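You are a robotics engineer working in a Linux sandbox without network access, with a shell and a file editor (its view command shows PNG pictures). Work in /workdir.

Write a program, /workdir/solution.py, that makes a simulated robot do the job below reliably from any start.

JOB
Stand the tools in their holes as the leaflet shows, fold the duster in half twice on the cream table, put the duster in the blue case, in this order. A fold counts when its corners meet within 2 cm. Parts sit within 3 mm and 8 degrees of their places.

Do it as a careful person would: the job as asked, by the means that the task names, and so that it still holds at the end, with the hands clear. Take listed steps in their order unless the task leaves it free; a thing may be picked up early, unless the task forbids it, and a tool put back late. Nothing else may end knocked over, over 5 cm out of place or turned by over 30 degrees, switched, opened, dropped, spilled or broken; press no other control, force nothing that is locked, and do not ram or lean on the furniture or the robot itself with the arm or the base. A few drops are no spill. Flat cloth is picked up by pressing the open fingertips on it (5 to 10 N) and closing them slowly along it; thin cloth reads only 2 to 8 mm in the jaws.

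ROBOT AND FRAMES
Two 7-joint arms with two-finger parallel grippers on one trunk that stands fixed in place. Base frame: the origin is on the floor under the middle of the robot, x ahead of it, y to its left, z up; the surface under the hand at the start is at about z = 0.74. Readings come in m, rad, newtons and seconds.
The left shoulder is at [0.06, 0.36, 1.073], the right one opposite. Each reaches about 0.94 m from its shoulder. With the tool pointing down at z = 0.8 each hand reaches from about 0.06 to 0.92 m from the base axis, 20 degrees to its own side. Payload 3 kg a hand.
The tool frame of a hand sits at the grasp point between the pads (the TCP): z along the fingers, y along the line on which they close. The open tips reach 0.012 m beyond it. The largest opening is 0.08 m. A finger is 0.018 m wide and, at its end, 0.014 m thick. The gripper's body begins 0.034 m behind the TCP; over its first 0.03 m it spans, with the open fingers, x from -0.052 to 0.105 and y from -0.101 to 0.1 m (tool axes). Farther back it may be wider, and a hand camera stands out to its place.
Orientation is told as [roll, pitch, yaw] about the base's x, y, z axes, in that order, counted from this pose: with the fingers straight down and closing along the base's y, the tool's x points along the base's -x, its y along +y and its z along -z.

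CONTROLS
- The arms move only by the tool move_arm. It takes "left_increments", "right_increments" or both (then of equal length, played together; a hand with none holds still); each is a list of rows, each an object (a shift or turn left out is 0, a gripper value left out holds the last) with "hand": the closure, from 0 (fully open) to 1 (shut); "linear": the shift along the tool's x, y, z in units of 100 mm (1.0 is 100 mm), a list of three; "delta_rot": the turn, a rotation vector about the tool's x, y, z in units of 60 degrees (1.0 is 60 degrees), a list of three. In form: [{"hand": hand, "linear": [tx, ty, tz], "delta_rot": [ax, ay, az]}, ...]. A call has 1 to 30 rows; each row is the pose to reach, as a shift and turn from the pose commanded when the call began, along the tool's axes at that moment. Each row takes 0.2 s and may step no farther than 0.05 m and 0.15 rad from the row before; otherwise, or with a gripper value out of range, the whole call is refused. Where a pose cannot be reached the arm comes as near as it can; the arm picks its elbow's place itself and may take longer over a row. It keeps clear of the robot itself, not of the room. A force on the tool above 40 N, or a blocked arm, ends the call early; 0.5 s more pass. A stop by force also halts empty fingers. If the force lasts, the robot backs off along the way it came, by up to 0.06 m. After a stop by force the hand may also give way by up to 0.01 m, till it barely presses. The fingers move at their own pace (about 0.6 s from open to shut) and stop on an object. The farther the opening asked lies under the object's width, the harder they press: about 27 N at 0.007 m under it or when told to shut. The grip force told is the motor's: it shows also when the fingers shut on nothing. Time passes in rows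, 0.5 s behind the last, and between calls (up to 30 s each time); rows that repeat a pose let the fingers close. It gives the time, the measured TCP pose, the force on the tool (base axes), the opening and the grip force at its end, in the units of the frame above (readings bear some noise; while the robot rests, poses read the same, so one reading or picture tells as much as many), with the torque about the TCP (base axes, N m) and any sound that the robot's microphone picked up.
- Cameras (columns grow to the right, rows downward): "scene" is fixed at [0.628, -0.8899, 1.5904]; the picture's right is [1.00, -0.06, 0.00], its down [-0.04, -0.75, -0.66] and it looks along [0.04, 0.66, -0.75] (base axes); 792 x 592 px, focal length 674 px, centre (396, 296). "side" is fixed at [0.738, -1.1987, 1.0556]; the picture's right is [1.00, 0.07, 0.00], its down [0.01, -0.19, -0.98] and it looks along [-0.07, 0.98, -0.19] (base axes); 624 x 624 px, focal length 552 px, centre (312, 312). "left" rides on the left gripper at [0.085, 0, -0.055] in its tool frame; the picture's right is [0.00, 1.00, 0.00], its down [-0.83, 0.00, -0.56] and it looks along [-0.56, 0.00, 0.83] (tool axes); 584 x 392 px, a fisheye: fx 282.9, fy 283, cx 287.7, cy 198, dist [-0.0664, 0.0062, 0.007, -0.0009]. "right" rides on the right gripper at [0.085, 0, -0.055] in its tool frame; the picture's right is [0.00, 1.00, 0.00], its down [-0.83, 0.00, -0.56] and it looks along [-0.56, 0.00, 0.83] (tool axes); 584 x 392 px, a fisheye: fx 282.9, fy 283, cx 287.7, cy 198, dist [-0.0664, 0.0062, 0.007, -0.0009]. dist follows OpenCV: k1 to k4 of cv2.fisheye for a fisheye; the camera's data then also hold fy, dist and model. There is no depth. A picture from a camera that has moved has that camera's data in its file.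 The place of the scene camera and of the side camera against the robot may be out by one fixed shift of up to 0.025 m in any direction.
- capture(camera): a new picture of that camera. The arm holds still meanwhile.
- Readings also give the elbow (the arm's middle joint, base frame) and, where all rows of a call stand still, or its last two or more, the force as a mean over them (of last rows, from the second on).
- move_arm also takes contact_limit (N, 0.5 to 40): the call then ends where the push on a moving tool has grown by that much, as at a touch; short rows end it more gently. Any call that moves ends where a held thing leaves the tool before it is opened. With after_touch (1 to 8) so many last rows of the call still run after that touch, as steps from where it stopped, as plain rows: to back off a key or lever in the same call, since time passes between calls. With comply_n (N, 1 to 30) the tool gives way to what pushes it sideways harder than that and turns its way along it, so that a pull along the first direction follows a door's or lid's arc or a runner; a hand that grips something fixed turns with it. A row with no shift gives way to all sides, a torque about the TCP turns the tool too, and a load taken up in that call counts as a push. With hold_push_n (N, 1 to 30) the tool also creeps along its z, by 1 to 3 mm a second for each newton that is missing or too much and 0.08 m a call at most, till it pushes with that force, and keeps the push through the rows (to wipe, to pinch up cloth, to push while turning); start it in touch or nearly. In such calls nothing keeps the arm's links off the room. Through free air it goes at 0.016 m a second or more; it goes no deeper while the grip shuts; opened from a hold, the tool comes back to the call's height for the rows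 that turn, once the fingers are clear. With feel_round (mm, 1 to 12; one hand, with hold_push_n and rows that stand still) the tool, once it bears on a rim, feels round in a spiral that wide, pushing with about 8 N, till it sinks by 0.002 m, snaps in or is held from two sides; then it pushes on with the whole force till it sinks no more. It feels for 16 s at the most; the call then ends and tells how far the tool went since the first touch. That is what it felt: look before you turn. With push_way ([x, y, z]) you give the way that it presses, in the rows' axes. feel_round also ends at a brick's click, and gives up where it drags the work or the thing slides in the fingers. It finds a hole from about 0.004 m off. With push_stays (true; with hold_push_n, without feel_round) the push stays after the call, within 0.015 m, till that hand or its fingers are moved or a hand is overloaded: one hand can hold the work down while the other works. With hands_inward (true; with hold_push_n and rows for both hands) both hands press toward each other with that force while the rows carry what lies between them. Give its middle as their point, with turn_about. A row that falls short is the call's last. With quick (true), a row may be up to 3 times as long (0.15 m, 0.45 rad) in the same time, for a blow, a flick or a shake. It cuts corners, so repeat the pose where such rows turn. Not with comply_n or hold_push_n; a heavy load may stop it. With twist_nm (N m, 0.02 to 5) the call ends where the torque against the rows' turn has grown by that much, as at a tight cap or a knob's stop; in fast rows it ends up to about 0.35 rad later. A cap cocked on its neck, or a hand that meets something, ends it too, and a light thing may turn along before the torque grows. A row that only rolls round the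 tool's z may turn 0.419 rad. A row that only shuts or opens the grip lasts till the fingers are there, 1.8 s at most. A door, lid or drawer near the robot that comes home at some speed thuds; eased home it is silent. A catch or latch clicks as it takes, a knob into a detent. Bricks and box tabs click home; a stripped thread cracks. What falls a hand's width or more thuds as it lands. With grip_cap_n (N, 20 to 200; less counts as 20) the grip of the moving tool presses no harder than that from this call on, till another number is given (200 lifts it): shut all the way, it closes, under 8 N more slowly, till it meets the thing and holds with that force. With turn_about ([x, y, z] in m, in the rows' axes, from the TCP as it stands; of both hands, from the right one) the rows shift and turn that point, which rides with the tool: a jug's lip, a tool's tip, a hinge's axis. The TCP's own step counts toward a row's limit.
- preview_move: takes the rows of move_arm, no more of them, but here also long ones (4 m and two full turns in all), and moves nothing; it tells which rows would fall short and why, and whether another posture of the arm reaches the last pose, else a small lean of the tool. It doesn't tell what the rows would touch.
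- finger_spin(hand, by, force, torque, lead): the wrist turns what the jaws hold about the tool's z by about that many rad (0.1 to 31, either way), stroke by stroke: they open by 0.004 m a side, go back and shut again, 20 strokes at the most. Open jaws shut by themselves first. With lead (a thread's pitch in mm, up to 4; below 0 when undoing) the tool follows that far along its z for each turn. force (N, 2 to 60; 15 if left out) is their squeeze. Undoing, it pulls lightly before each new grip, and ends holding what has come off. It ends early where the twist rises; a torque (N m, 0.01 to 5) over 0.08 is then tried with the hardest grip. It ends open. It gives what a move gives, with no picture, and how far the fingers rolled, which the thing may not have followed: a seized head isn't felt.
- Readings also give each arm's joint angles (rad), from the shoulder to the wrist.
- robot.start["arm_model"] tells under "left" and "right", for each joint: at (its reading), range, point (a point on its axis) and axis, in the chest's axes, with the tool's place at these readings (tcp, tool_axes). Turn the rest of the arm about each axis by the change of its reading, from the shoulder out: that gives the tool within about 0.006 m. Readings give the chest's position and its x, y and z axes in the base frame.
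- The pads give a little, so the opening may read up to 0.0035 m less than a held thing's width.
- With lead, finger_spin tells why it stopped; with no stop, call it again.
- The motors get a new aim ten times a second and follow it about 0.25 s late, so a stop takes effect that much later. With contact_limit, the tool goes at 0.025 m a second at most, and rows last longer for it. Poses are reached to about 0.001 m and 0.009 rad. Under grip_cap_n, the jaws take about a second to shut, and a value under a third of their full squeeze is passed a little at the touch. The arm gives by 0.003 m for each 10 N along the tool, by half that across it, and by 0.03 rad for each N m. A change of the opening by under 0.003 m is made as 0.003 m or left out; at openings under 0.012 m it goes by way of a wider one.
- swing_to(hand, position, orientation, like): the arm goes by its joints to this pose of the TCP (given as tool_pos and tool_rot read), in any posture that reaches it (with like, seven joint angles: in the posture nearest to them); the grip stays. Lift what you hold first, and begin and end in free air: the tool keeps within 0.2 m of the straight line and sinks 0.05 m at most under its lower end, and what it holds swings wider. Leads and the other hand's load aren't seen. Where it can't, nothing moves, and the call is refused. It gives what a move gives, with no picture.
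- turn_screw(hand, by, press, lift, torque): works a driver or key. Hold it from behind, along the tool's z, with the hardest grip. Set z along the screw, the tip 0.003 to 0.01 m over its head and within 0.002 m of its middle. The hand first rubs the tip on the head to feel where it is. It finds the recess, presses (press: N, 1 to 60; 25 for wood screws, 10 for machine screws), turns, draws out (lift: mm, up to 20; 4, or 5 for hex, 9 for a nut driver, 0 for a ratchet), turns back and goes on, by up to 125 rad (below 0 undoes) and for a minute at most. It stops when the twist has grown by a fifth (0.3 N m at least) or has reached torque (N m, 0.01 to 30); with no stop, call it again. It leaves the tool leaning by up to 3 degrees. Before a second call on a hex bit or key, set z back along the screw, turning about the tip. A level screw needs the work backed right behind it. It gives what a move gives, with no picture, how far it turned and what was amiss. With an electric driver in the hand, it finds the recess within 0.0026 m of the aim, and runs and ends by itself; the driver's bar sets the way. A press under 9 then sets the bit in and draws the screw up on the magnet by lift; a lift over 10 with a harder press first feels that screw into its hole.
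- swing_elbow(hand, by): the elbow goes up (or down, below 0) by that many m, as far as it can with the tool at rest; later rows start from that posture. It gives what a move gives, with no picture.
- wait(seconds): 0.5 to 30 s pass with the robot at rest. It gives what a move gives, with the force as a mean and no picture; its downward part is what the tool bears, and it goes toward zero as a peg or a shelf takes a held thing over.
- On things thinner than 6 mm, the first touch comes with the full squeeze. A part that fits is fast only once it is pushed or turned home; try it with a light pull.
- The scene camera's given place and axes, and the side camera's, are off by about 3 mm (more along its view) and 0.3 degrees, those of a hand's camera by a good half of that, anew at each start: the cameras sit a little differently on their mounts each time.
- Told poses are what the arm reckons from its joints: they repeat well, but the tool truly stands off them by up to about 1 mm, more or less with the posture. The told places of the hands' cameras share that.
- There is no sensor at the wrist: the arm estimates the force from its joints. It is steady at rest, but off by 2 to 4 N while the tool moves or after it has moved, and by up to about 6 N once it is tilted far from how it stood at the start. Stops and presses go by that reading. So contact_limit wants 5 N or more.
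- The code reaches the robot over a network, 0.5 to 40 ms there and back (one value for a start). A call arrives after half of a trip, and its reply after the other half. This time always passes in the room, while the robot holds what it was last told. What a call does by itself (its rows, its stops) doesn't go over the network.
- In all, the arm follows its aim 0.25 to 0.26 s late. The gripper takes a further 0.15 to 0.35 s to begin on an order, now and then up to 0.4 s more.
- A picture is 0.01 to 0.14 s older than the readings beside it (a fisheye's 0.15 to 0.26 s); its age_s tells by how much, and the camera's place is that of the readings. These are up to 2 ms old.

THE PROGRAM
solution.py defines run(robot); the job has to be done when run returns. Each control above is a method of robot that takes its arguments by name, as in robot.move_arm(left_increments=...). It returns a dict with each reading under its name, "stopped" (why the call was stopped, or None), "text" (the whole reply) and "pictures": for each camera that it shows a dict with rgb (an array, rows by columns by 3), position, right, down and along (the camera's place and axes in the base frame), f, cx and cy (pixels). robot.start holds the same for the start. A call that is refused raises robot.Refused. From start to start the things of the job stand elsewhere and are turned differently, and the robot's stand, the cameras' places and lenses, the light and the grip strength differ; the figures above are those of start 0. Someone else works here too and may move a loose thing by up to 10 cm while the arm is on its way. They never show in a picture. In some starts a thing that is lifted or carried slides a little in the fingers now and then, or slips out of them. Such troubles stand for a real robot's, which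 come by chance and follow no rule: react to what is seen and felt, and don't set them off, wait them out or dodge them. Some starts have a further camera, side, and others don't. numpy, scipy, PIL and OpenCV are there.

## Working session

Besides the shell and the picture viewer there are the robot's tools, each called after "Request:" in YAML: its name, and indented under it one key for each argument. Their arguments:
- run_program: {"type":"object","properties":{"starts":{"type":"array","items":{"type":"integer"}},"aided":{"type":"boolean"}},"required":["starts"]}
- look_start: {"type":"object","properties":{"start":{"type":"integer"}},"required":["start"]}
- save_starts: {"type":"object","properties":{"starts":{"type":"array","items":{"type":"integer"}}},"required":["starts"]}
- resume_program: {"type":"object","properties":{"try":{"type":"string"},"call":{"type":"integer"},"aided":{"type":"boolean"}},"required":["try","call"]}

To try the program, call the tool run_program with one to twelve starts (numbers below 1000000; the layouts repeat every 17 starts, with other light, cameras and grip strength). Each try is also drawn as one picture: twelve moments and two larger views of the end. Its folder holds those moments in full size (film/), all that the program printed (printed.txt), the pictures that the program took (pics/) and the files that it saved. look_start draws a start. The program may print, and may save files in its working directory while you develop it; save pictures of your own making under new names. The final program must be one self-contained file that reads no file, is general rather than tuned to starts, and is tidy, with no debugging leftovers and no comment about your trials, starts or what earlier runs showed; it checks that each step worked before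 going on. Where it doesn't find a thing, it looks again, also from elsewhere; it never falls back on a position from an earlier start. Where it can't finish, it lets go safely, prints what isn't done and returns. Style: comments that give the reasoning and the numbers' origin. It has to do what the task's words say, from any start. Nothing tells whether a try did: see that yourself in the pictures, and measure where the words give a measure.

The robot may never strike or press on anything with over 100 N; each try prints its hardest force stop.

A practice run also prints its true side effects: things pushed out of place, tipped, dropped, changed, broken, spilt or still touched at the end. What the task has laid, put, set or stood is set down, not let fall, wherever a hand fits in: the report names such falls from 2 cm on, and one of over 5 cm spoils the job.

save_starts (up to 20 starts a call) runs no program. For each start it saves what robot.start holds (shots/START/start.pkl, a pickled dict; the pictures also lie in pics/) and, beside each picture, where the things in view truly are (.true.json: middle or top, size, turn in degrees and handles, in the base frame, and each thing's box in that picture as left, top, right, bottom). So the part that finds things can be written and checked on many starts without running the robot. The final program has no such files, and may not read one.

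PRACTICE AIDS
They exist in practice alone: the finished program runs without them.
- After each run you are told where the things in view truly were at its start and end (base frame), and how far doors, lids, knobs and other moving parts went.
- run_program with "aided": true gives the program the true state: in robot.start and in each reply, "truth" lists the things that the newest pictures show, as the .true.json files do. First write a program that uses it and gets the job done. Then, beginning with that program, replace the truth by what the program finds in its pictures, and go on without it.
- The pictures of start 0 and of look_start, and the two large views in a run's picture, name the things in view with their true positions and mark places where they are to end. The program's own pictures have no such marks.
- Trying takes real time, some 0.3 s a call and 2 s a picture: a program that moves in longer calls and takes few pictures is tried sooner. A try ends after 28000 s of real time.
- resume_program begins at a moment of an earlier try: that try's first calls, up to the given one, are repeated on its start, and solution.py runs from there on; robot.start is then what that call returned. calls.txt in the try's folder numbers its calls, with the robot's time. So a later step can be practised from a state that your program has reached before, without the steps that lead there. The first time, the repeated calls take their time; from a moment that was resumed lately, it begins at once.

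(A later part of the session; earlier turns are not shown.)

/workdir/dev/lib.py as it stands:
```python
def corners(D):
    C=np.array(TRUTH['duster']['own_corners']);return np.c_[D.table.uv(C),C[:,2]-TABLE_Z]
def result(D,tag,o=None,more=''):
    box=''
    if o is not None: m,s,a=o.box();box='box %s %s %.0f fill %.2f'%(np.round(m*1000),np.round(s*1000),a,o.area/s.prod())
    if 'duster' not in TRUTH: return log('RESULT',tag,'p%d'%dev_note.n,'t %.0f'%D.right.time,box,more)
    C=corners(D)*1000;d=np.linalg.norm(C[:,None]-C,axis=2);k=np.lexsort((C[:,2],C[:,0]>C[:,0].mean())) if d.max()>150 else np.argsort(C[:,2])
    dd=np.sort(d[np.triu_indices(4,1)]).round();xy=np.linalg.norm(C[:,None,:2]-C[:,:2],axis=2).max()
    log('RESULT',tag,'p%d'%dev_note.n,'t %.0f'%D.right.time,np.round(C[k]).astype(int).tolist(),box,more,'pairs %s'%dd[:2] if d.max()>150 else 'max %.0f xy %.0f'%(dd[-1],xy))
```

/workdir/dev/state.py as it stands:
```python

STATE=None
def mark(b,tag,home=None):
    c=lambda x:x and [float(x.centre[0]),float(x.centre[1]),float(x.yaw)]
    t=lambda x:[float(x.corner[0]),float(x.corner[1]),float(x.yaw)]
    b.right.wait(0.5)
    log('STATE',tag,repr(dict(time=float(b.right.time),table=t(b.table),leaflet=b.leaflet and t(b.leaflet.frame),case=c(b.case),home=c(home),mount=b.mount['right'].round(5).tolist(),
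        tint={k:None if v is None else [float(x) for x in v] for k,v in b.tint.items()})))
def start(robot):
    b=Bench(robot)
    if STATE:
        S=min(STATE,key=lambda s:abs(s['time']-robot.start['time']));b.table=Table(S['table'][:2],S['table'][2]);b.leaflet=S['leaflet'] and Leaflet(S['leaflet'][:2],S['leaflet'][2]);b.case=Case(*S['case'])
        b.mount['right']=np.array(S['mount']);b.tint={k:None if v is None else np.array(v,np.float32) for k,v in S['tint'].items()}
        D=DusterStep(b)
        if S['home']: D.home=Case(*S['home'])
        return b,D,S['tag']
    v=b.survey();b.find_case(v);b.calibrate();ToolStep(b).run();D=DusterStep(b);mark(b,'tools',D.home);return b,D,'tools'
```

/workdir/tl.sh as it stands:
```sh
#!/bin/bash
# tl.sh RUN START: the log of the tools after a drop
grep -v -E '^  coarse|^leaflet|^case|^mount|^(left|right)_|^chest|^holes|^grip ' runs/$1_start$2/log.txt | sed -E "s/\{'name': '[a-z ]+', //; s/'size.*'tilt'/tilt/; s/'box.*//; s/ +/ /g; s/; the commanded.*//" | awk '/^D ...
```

```bash
cd /workdir; for s in 147 148 149 150 151 152 153 154; do echo == $s; ./tl.sh 075 $s | grep -v -E '^pin|^release|^grasp|^down|slipped out' | sed -E "s/, 'foot_top.*//; s/'centre': //; s/^fallen (grip )?[a-z]+ [a-z]+ /f \1/" | head -${H:-22}; grep -E '^(not seated|FINAL|TOOLS|GAVE)' runs/075_start$s/log.txt | tr '\n' ';'; echo; done
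```

```text
== 147
DROP drill chuck [0.157 0.3459]
f [0.6188 0.0493 0.7693] az -72 tilt 91 alike 0.82 score 1.52 [0.619, 0.048, 0.768], tilt: 90
f [0.6188 0.0496 0.7693] az -75 tilt 89 alike 0.68 score 1.42 [0.619, 0.048, 0.768], tilt: 90
f grip skew 200 lean -10 rise 0.017 cover 0.0106 room -0.0024 False
[133] ! right p [0.6164 0.0574 0.8991] off [-0.0008 -0.0002 -0.0009] ang 0.1 q [ 0.372 0.688 0.38 1.566 -0.489 0.997 -1.232] F [-1.7 -1.8 1.4] stopped in row 8 (right hand): the held thing l
f [0.5802 0.0448 0.7514] az -46 tilt 88 alike 0.33 score 1.17 [0.58, 0.044, 0.75], tilt: 90
f [0.5803 0.0444 0.7559] az -42 tilt 102 alike 0.57 score 1.27 [0.58, 0.044, 0.75], tilt: 90
f [0.5799 0.0443 0.7527] az -46 tilt 91 alike 0.46 score 1.16 [0.58, 0.044, 0.75], tilt: 90
f [0.5819 0.0456 0.7534] az -55 tilt 90 alike 0.73 score 1.24 [0.58, 0.044, 0.75], tilt: 90
SETBACK 186 the hand cannot get at the fallen drill chuck
inhand arbor [ 0.4 1.1 -0.1] 1 0.0153
DROP tommy bar [0.1241 0.3457]
inhand bar [ 1.6 -3.2 16.6] 6 0.0141
SETBACK 396 the tommy bar did not go into its hole
[401] swing right [0.5615 0.001 0.9499] [ 0.394 0.351 0.244 1.937 -0.105 0.862 -3.156] None
f [ 0.6392 -0.0746 0.7524] az -90 tilt 100 alike 0.91 score 1.22 [0.646, -0.077, 0.746], tilt: 85
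f [ 0.6467 -0.0761 0.7452] az -108 tilt 81 alike 0.91 score 1.39 [0.646, -0.077, 0.746], tilt: 85
f grip skew -90 lean 0 rise 0.032 cover 0.0049 room 0.0076 False
touch [ 0.0002 -0.0004 0.0095] [ 0.1 -2.2 -0.4]
SETBACK 439 the tommy bar is not between the pads
f [ 0.6501 -0.0532 0.7592] az -100 tilt 109 alike 0.94 score 1.21 [0.654, -0.055, 0.746], tilt: 86
SETBACK 454 the hand cannot get at the fallen tommy bar
not seated ['tommy bar'];not seated ['tommy bar'];not seated ['drill chuck', 'tommy bar'];not seated ['drill chuck', 'tommy bar'];FINAL ['drill chuck', 'tommy bar'];not seated ['drill chuck'];not seated ['drill chuck'];FINAL ['drill chuck'];not seated ['drill chuck'];not seated ['drill chuck'];FINAL ['drill chuck'];GAVE UP not in their holes: drill chuck;
== 148
DROP drill chuck [0.0206 0.536 ]
[91] ! right p [0.6546 0.164 0.8536] off [-0.0005 0.0001 0.017 ] ang 9.8 q [ 0.597 1.279 0.3 0.579 -0.185 1.368 -0.473] F [ 1.4 -0.3 -1.5] right hand out of reach, approached as far as the a
f [0.6496 0.1551 0.7657] az 70 tilt 2 alike 0.96 score 1.19 [0.651, 0.157, 0.766], tilt: 0
inhand chuck [-1.3 -0.7 -0.4] 0 0.0194
DROP chip brush [0.0608 0.3443]
f [ 0.4433 -0.0149 0.7449] az 47 tilt 91 alike 0.24 score 0.78 [0.358, 0.522, 0.007], tilt: 89
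f [ 0.4616 -0.1912 0.786 ] az 57 tilt 122 alike 0.57 score 0.96 [0.358, 0.522, 0.007], tilt: 89
f [ 0.6466 -0.3122 0.7719] az 78 tilt 133 alike 0.48 score 0.83 [0.358, 0.522, 0.007], tilt: 89
f [ 0.6501 -0.3799 0.7529] az 134 tilt 98 alike 0.36 score 0.87 [0.358, 0.522, 0.007], tilt: 89
f [ 0.4467 -0.1814 0.7662] az 25 tilt 85 alike 0.54 score 0.98 [0.358, 0.522, 0.007], tilt: 89
f [ 1.0081 -0.2958 0.7999] az 61 tilt 127 alike 0.76 score 0.78 [0.358, 0.522, 0.007], tilt: 89
[287] ! right p [ 0.9663 -0.3194 0.8834] off [-0.0418 -0.0236 0.0184] ang 45.5 q [ 0.03 1.602 0.051 0.511 -0.038 -0.278 -1.962] F [ 2.1 -3.1 -1.4] right hand out of reach, approached as far 
SETBACK 288 the right arm cannot swing: it found no way there; nothing moved
f [ 0.4462 -0.1839 0.7731] az 25 tilt 83 alike 0.58 score 0.97 [0.358, 0.522, 0.007], tilt: 89
f [ 0.5184 -0.1655 0.7954] az 171 tilt 134 alike 0.60 score 0.90 [0.358, 0.522, 0.007], tilt: 89
f [ 0.6255 -0.2423 0.7642] az 119 tilt 101 alike 0.61 score 0.75 [0.358, 0.522, 0.007], tilt: 89
f [ 0.6463 -0.315 0.7751] az 85 tilt 117 alike 0.49 score 0.84 [0.358, 0.522, 0.007], tilt: 89
f [ 0.4112 -0.2394 0.7627] az 118 tilt 90 alike 0.50 score 1.04 [0.358, 0.522, 0.007], tilt: 89
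f [ 1.0108 -0.2942 0.7972] az 62 tilt 127 alike 0.75 score 0.79 [0.358, 0.522, 0.007], tilt: 89
[393] ! right p [ 0.9683 -0.3192 0.8834] off [-0.0425 -0.025 0.0184] ang 46.4 q [ 0.028 1.614 0.106 0.482 0.003 -0.243 -2.056] F [ 0.3 -2.4 -1.6] right hand out of reach, approached as far a
SETBACK 394 the right arm cannot swing: it found no way there; nothing moved
inhand crayon [-0.6 -0.5 0. ] 0 0.009
not seated ['chip brush'];not seated ['chip brush'];FINAL ['chip brush'];not seated ['chip brush'];not seated ['chip brush'];FINAL ['chip brush'];not seated ['chip brush'];not seated ['chip brush'];FINAL ['chip brush'];GAVE UP not in their holes: chip brush;
== 149
DROP brass arbor [0.0886 0.2924]
[128] swing right [ 0.4637 -0.0579 0.9498] [ 0.325 -0.016 0.302 2.505 0.668 0.463 -1.175] None
f [ 0.4613 -0.0785 0.7497] az -97 tilt 88 alike 0.99 score 1.35 [0.461, -0.079, 0.748], tilt: 90
f grip skew 180 lean 0 rise 0.027 cover 0.0070 room 0.0121 False
touch [ 0.0002 -0.0001 0.0009] [ 2.1 -1.1 1. ]
lay [0.44 0.035] -180 0 0
f [ 0.5285 -0.4904 0.7493] az -138 tilt 96 alike 0.98 score 1.28 [0.529, -0.489, 0.748], tilt: 90
f grip skew 180 lean 50 rise 0.027 cover 0.0070 room 0.0142 True
inhand arbor [ 0.9 -1. 2. ] 16 0.0151
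[200] ! right p [ 0.4779 -0.3081 0.8516] off [ 0.0001 -0.0003 0.0236] ang 7.7 q [-2.587 -0.26 2.62 2.896 -0.328 -0.574 -2.899] F [ 1.5 -1.3 -1.7] right hand out of reach, approached as far a
SETBACK 200 the right arm did not get where it should
[203] ! right p [ 0.4954 -0.3702 0.9121] off [-0.0333 0.1204 0.1063] ang 102.2 q [-2.866 -0.162 2.454 2.716 -1.271 -0.572 -1.435] F [-0.5 -0.3 -0.8] right hand out of reach, approached as fa
[216] swing right [ 0.495 -0.3699 0.9566] [ 0.949 -0.401 -0.998 2.901 0.403 -0.112 -2.932] None
f [ 0.5288 -0.3402 0.7474] az 45 tilt 102 alike 0.67 score 0.92 [0.534, -0.34, 0.749], tilt: 88
f [ 0.5312 -0.339 0.7464] az 46 tilt 88 alike 0.84 score 1.12 [0.534, -0.34, 0.749], tilt: 88
f [ 0.5318 -0.2648 0.7845] az -103 tilt 23 alike 0.72 score 1.10 [0.534, -0.34, 0.749], tilt: 88
f [ 0.5334 -0.2683 0.7754] az 155 tilt 20 alike 0.62 score 0.98 [0.534, -0.34, 0.749], tilt: 88
f [ 0.5329 -0.2534 0.777 ] az -112 tilt 38 alike 0.69 score 1.07 [0.534, -0.34, 0.749], tilt: 88
f [ 0.6114 -0.3048 0.7786] az -71 tilt 30 alike 0.68 score 1.19 [0.534, -0.34, 0.749], tilt: 88
f [ 0.5325 -0.2564 0.7774] az 101 tilt 112 alike 0.69 score 1.11 [0.534, -0.34, 0.749], tilt: 88
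f [ 0.5349 -0.3427 0.7507] az 38 tilt 88 alike 0.58 score 1.06 [0.534, -0.34, 0.749], tilt: 88
f [ 0.5305 -0.2701 0.7843] az -104 tilt 76 alike 0.61 score 1.10 [0.534, -0.34, 0.749], tilt: 88
not seated ['brass arbor', 'chip brush'];not seated ['brass arbor', 'chip brush'];FINAL ['brass arbor', 'chip brush'];not seated ['brass arbor'];not seated ['brass arbor'];FINAL ['brass arbor'];not seated ['brass arbor'];not seated ['brass arbor'];FINAL ['brass arbor'];GAVE UP not in their holes: brass arbor;
== 150
DROP drill chuck [0.1111 0.398 ]
[96] swing right [0.6956 0.073 0.9501] [ 0.658 0.658 -0.049 1.532 -0.262 0.632 -3.032] None
f [0.6783 0.1292 0.7519] az 174 tilt 93 alike 0.56 score 1.42 [0.678, 0.129, 0.75], tilt: 90
f [0.6789 0.1286 0.7522] az 174 tilt 91 alike 0.81 score 1.50 [0.678, 0.129, 0.75], tilt: 90
f grip skew 180 lean 10 rise 0.026 cover 0.0091 room -0.0016 False
lay [0.44 0.034] -180 0 10
f [ 0.6696 -0.4163 0.7519] az -130 tilt 88 alike 0.92 score 1.41 [0.668, -0.416, 0.75], tilt: 90
f grip skew 180 lean 50 rise 0.027 cover 0.0091 room 0.0142 True
inhand chuck [-0.1 -0.7 -0.8] 1 0.0191
DROP chip brush [0.0555 0.3446]
f [ 0.6483 -0.0152 0.7881] az 154 tilt 128 alike 0.57 score 1.07 [0.018, 0.426, 0.007], tilt: 89
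f [ 0.6769 -0.0272 0.7509] az -45 tilt 98 alike 0.60 score 0.90 [0.018, 0.426, 0.007], tilt: 89
f [ 0.619 -0.0518 0.7604] az 131 tilt 88 alike 0.55 score 0.78 [0.018, 0.426, 0.007], tilt: 89
f [ 0.6202 -0.0091 0.7903] az -46 tilt 129 alike 0.49 score 0.86 [0.018, 0.426, 0.007], tilt: 89
f [ 0.6555 -0.0152 0.7671] az -50 tilt 89 alike 0.64 score 0.93 [0.018, 0.426, 0.007], tilt: 89
f [ 0.9297 -0.1024 0.7951] az 12 tilt 130 alike 0.60 score 0.76 [0.018, 0.426, 0.007], tilt: 89
[343] ! right p [ 0.8961 -0.0957 0.8654] off [-0.0336 0.0067 0.0004] ang 48.5 q [-0.206 1.436 0.93 0.909 -2.841 0.255 0.963] F [ 4. -3. -1.1] right hand out of reach, approached as far as th
[349] swing right [ 0.9298 -0.1022 0.9151] [ 0.258 1.227 0.009 0.967 -0.22 -0.099 -0.737] None
[360] ! right p [ 0.8977 -0.0949 0.855 ] off [-0.032 0.0075 -0.01 ] ang 48.6 q [ 0.902 1.721 -1.333 0.84 2.84 0.216 -0.583] F [ 3.9 -2.7 -0.7] right hand out of reach, approached as far as t
[366] swing right [ 0.9293 -0.1024 0.9154] [ 0.325 1.229 0. 0.962 0.312 -0.101 0.517] None
f [ 0.936 -0.1003 0.7844] az -30 tilt 110 alike 0.52 score 0.93 [0.018, 0.426, 0.007], tilt: 89
SETBACK 368 the chip brush was not found
not seated ['tommy bar'];not seated [];FINAL [];TOOLS DONE 621.5;
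== 151
DROP drill chuck [0.0669 0.2858]
f [ 0.53 -0.0454 0.7523] az -39 tilt 90 alike 0.84 score 1.52 [0.53, -0.045, 0.75], tilt: 90
f [ 0.5301 -0.046 0.753 ] az -40 tilt 90 alike 0.78 score 1.40 [0.53, -0.045, 0.75], tilt: 90
SETBACK 112 the hand cannot get at the fallen drill chuck
f [ 0.5293 -0.0458 0.7527] az -39 tilt 95 alike 0.70 score 1.40 [0.53, -0.045, 0.75], tilt: 90
SETBACK 126 the hand cannot get at the fallen drill chuck
inhand arbor [ 0.3 -0.5 0.4] 0 0.0154
DROP tommy bar [0.1416 0.3401]
inhand bar [3.9 3.7 3.3] 18 0.0065
SETBACK 297 the tommy bar did not go into its hole
f [ 0.4847 -0.0411 0.7434] az 176 tilt 88 alike 0.91 score 1.10 [0.461, -0.041, 0.772], tilt: 180
f [ 0.4647 -0.0648 0.7594] az 100 tilt 125 alike 0.95 score 1.19 [0.461, -0.041, 0.772], tilt: 180
f [ 0.4696 -0.0642 0.7501] az 112 tilt 97 alike 0.92 score 1.20 [0.461, -0.041, 0.772], tilt: 180
SETBACK 344 the hand cannot get at the fallen tommy bar
[352] swing right [ 0.4905 -0.0609 0.9506] [ 0.75 0.099 -0.143 2.283 0.014 0.766 -0.45 ] None
f [ 0.4677 -0.0654 0.7529] az 106 tilt 105 alike 0.91 score 1.19 [0.461, -0.041, 0.772], tilt: 180
SETBACK 358 the hand cannot get at the fallen tommy bar
not seated ['drill chuck', 'tommy bar']
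not seated ['drill chuck', 'tommy bar']
FINAL ['drill chuck', 'tommy bar']
f [ 0.3912 -0.0872 0.7734] az -125 tilt 121 alike 0.83 score 1.11 [0.53, -0.045, 0.75], tilt: 90
f [ 0.387 -0.1322 0.7669] az 97 tilt 21 alike 0.87 score 0.98 [0.53, -0.045, 0.75], tilt: 90
not seated ['tommy bar'];not seated ['tommy bar'];not seated ['drill chuck', 'tommy bar'];not seated ['drill chuck', 'tommy bar'];FINAL ['drill chuck', 'tommy bar'];not seated ['drill chuck', 'tommy bar'];not seated ['drill chuck', 'tommy bar'];FINAL ['drill chuck', 'tommy bar'];GAVE UP the blue case was not found;
== 152
DROP brass arbor [0.0207 0.4939]
f [0.5693 0.1603 0.7482] az 66 tilt 88 alike 0.69 score 1.15 [0.569, 0.16, 0.748], tilt: 90
f [0.5689 0.1599 0.7472] az 68 tilt 89 alike 0.79 score 1.20 [0.569, 0.16, 0.748], tilt: 90
f grip skew 0 lean 0 rise 0.027 cover 0.0070 room 0.0350 False
lay [0.44 0.035] 0 20 0
f [ 0.5338 -0.4879 0.75 ] az -113 tilt 89 alike 0.96 score 1.23 [0.532, -0.488, 0.748], tilt: 90
f grip skew 180 lean 50 rise 0.027 cover 0.0070 room 0.0142 True
[214] ! right p [ 0.534 -0.488 0.8128] off [ 0.0002 -0.0004 -0.0642] ang 0.1 q [-0.325 0.461 -0.176 2.264 1.23 1.044 -2.655] F [-2.1 1. 0.9] stopped in row 6 (right hand): the held thing lef
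[222] swing right [ 0.5335 -0.4888 0.9504] [-0.873 0.126 0.358 2.342 0.984 1.075 -2.344] None
f [ 0.5439 -0.4902 0.746 ] az -114 tilt 96 alike 0.96 score 1.18 [0.542, -0.491, 0.748], tilt: 90
f grip skew 180 lean 50 rise 0.027 cover 0.0070 room 0.0142 True
inhand arbor [-0.2 -0.1 -0.3] 1 0.0151
DROP chip brush [0.0694 0.3225]
[296] swing right [ 0.4718 -0.021 0.9497] [ 0.686 0.04 0.014 2.519 0.127 0.204 -0.649] None
f [ 0.5233 -0.1198 0.7601] az 134 tilt 89 alike 0.49 score 0.86 [0.535, 0.206, 0.007], tilt: 89
f [ 0.2725 -0.2901 0.749 ] az 142 tilt 93 alike 0.40 score 0.74 [0.535, 0.206, 0.007], tilt: 89
f [ 0.5977 -0.2193 0.7612] az 162 tilt 87 alike 0.59 score 0.86 [0.535, 0.206, 0.007], tilt: 89
f [ 0.5876 -0.2568 0.7728] az 146 tilt 79 alike 0.48 score 0.94 [0.535, 0.206, 0.007], tilt: 89
f [ 0.5788 -0.2555 0.799 ] az 143 tilt 111 alike 0.48 score 1.04 [0.535, 0.206, 0.007], tilt: 89
f [ 0.589 -0.2726 0.7726] az 128 tilt 111 alike 0.36 score 0.74 [0.535, 0.206, 0.007], tilt: 89
SETBACK 386 the chip brush was not found
f [ 0.5909 -0.2328 0.7965] az -147 tilt 144 alike 0.66 score 1.02 [0.535, 0.206, 0.007], tilt: 89
not seated ['chip brush'];not seated ['chip brush'];FINAL ['chip brush'];not seated ['chip brush'];not seated [];FINAL [];TOOLS DONE 865.1;
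== 153
DROP brass arbor [0.2341 0.4233]
f [ 0.7719 -0.1097 0.7666] az 122 tilt 8 alike 0.94 score 1.16 [0.773, -0.11, 0.767], tilt: 0
inhand arbor [ 0.5 -0.5 0.7] 1 0.0154
DROP chip brush [0.0554 0.3441]
f [ 0.4805 -0.0495 0.7441] az 43 tilt 89 alike 0.41 score 0.87 [0.572, -0.031, 0.799], tilt: 0
f [ 0.4602 -0.3419 0.7665] az 119 tilt 92 alike 0.47 score 0.90 [0.572, -0.031, 0.799], tilt: 0
f [ 0.6235 -0.1537 0.7606] az -61 tilt 98 alike 0.55 score 0.69 [0.572, -0.031, 0.799], tilt: 0
f [ 0.624 -0.1636 0.7755] az -50 tilt 121 alike 0.56 score 0.80 [0.572, -0.031, 0.799], tilt: 0
f [ 0.5119 -0.3636 0.764 ] az -150 tilt 88 alike 0.35 score 0.96 [0.572, -0.031, 0.799], tilt: 0
f [ 0.4955 -0.3313 0.7687] az -59 tilt 86 alike 0.65 score 0.84 [0.572, -0.031, 0.799], tilt: 0
f [ 0.4605 -0.3426 0.7677] az -60 tilt 84 alike 0.60 score 0.93 [0.572, -0.031, 0.799], tilt: 0
SETBACK 322 the chip brush was not found
f [ 0.5121 -0.3636 0.7643] az -150 tilt 88 alike 0.34 score 0.94 [0.572, -0.031, 0.799], tilt: 0
f [ 0.4987 -0.0363 0.7507] az 46 tilt 91 alike 0.28 score 0.81 [0.572, -0.031, 0.799], tilt: 0
f [ 0.4529 -0.2662 0.7656] az -63 tilt 93 alike 0.56 score 0.75 [0.572, -0.031, 0.799], tilt: 0
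f [ 0.5212 -0.3621 0.7949] az 143 tilt 138 alike 0.74 score 0.92 [0.572, -0.031, 0.799], tilt: 0
f [ 0.4942 -0.3276 0.7743] az -60 tilt 92 alike 0.64 score 0.92 [0.572, -0.031, 0.799], tilt: 0
f [ 0.4919 -0.3265 0.7673] az -60 tilt 87 alike 0.70 score 0.83 [0.572, -0.031, 0.799], tilt: 0
f [ 0.4645 -0.3502 0.7664] az -60 tilt 92 alike 0.40 score 0.96 [0.572, -0.031, 0.799], tilt: 0
SETBACK 434 the chip brush was not found
inhand crayon [-1.3 -0.4 -0.6] 0 0.009
SETBACK 604 the chip brush was not found
not seated ['chip brush'];FINAL ['chip brush'];not seated ['chip brush'];FINAL ['chip brush'];not seated ['chip brush'];FINAL ['chip brush'];GAVE UP not in their holes: chip brush;
== 154
DROP drill chuck [0.1959 0.4027]
[101] ! right p [ 0.7207 -0.0206 0.8612] off [-0.0013 -0.0001 0.0241] ang 13.8 q [ 0.316 1.337 0.543 0.464 -0.449 1.693 -3.122] F [ 1.9 -0.5 -0.7] right hand out of reach, approached as far 
f [0.6964 0.0315 0.7516] az 164 tilt 92 alike 0.63 score 1.47 [0.697, 0.033, 0.75], tilt: 90
f [0.6972 0.0313 0.7518] az 164 tilt 89 alike 0.67 score 1.46 [0.697, 0.033, 0.75], tilt: 90
f grip skew 200 lean -10 rise 0.026 cover 0.0091 room 0.0028 False
[145] ! right p [0.6971 0.0302 0.895 ] off [-0.0004 -0.0007 -0.005 ] ang 0.2 q [ 0.738 1. -0.377 0.991 0.396 1.37 0.307] F [1.2 1. 0.1] stopped in row 9 (right hand): the held thing left the
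f [0.7058 0.029 0.751 ] az -174 tilt 87 alike 0.82 score 1.55 [0.706, 0.03, 0.75], tilt: 90
f grip skew 180 lean 0 rise 0.017 cover 0.0090 room 0.0067 False
lay [0.44 0.0426] -180 0 -0
f [ 0.6332 -0.4539 0.7517] az -130 tilt 87 alike 0.90 score 1.40 [0.632, -0.452, 0.75], tilt: 90
f grip skew 180 lean 50 rise 0.027 cover 0.0091 room 0.0142 True
inhand chuck [-0.3 -0.5 4.4] 0 0.0192
DROP chip brush [0.0556 0.3449]
[287] swing right [0.5817 0.0366 0.9502] [ 1.077 0.511 -0.393 1.735 -0.227 0.986 -0.372] None
f [0.6134 0.0605 0.7588] az 71 tilt 106 alike 0.86 score 1.17 [0.613, 0.06, 0.76], tilt: 108
f [0.614 0.06 0.7615] az 72 tilt 110 alike 0.86 score 1.22 [0.613, 0.06, 0.76], tilt: 108
f grip skew 0 lean 0 rise 0.051 cover 0.0115 room 0.0128 False
lay [0.44 0.0392] 0 30 15
[345] swing right [ 0.6374 -0.4502 0.9511] [ 0.099 0.283 -0.206 2.028 -0.25 0.899 1.901] None
f [ 0.64 -0.4418 0.7478] az -105 tilt 91 alike 0.97 score 1.39 [0.641, -0.44, 0.747], tilt: 89
f grip skew 180 lean 50 rise 0.051 cover 0.0062 room 0.0113 True
inhand brush [ 0.1 -0.1 2.1] 0 0.0123
not seated [];FINAL [];TOOLS DONE 459.5;
```

```bash
cd /workdir; ls src dev; wc -l src/*; cat build.sh
```

```text
dev:
base0.py
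base1.py
c1.py
d1.py
e1.py
e2.py
e3.py
e4.py
e5.py
e6.py
lib.py
m1.py
m10.py
m11.py
m12.py
m13.py
m14.py
m15.py
m16.py
m17.py
m18.py
m19.py
m2.py
m20.py
m21.py
m22.py
m3.py
m4.py
m5.py
m6.py
m7.py
m8.py
m9.py
old50.py
old70.py
old70b.py
old70c.py
old70d.py
old70e.py
old70f.py
old70g.py
state.py

src:
10_motion.py
20_view.py
25_table.py
30_things.py
40_bench.py
50_tools.py
60_case.py
70_duster.py
90_main.py
   273 src/10_motion.py
   110 src/20_view.py
   104 src/25_table.py
   309 src/30_things.py
   128 src/40_bench.py
   479 src/50_tools.py
    85 src/60_case.py
   650 src/70_duster.py
    49 src/90_main.py
  2187 total
#!/bin/bash
# build.sh [dev main]  -> solution.py (with #DEV lines); build.sh final -> without them
cd /workdir
if [ "$1" = final ]; then cat src/*.py | grep -v '#DEV$' | cat -s | python -c "
import sys,re
s=sys.stdin.read()
s=re.sub(r'\n+(\n(?:def|class) |\n# -{20,}\n# )',r'\n\n\1',s)
print(s.strip())" > solution.py
elif [ -n "$1" ]; then cat src/*.py dev/state.py $1 > solution.py
else cat src/*.py dev/state.py dev/lib.py > solution.py; fi
python -c "import ast;ast.parse(open('solution.py').read())"
```

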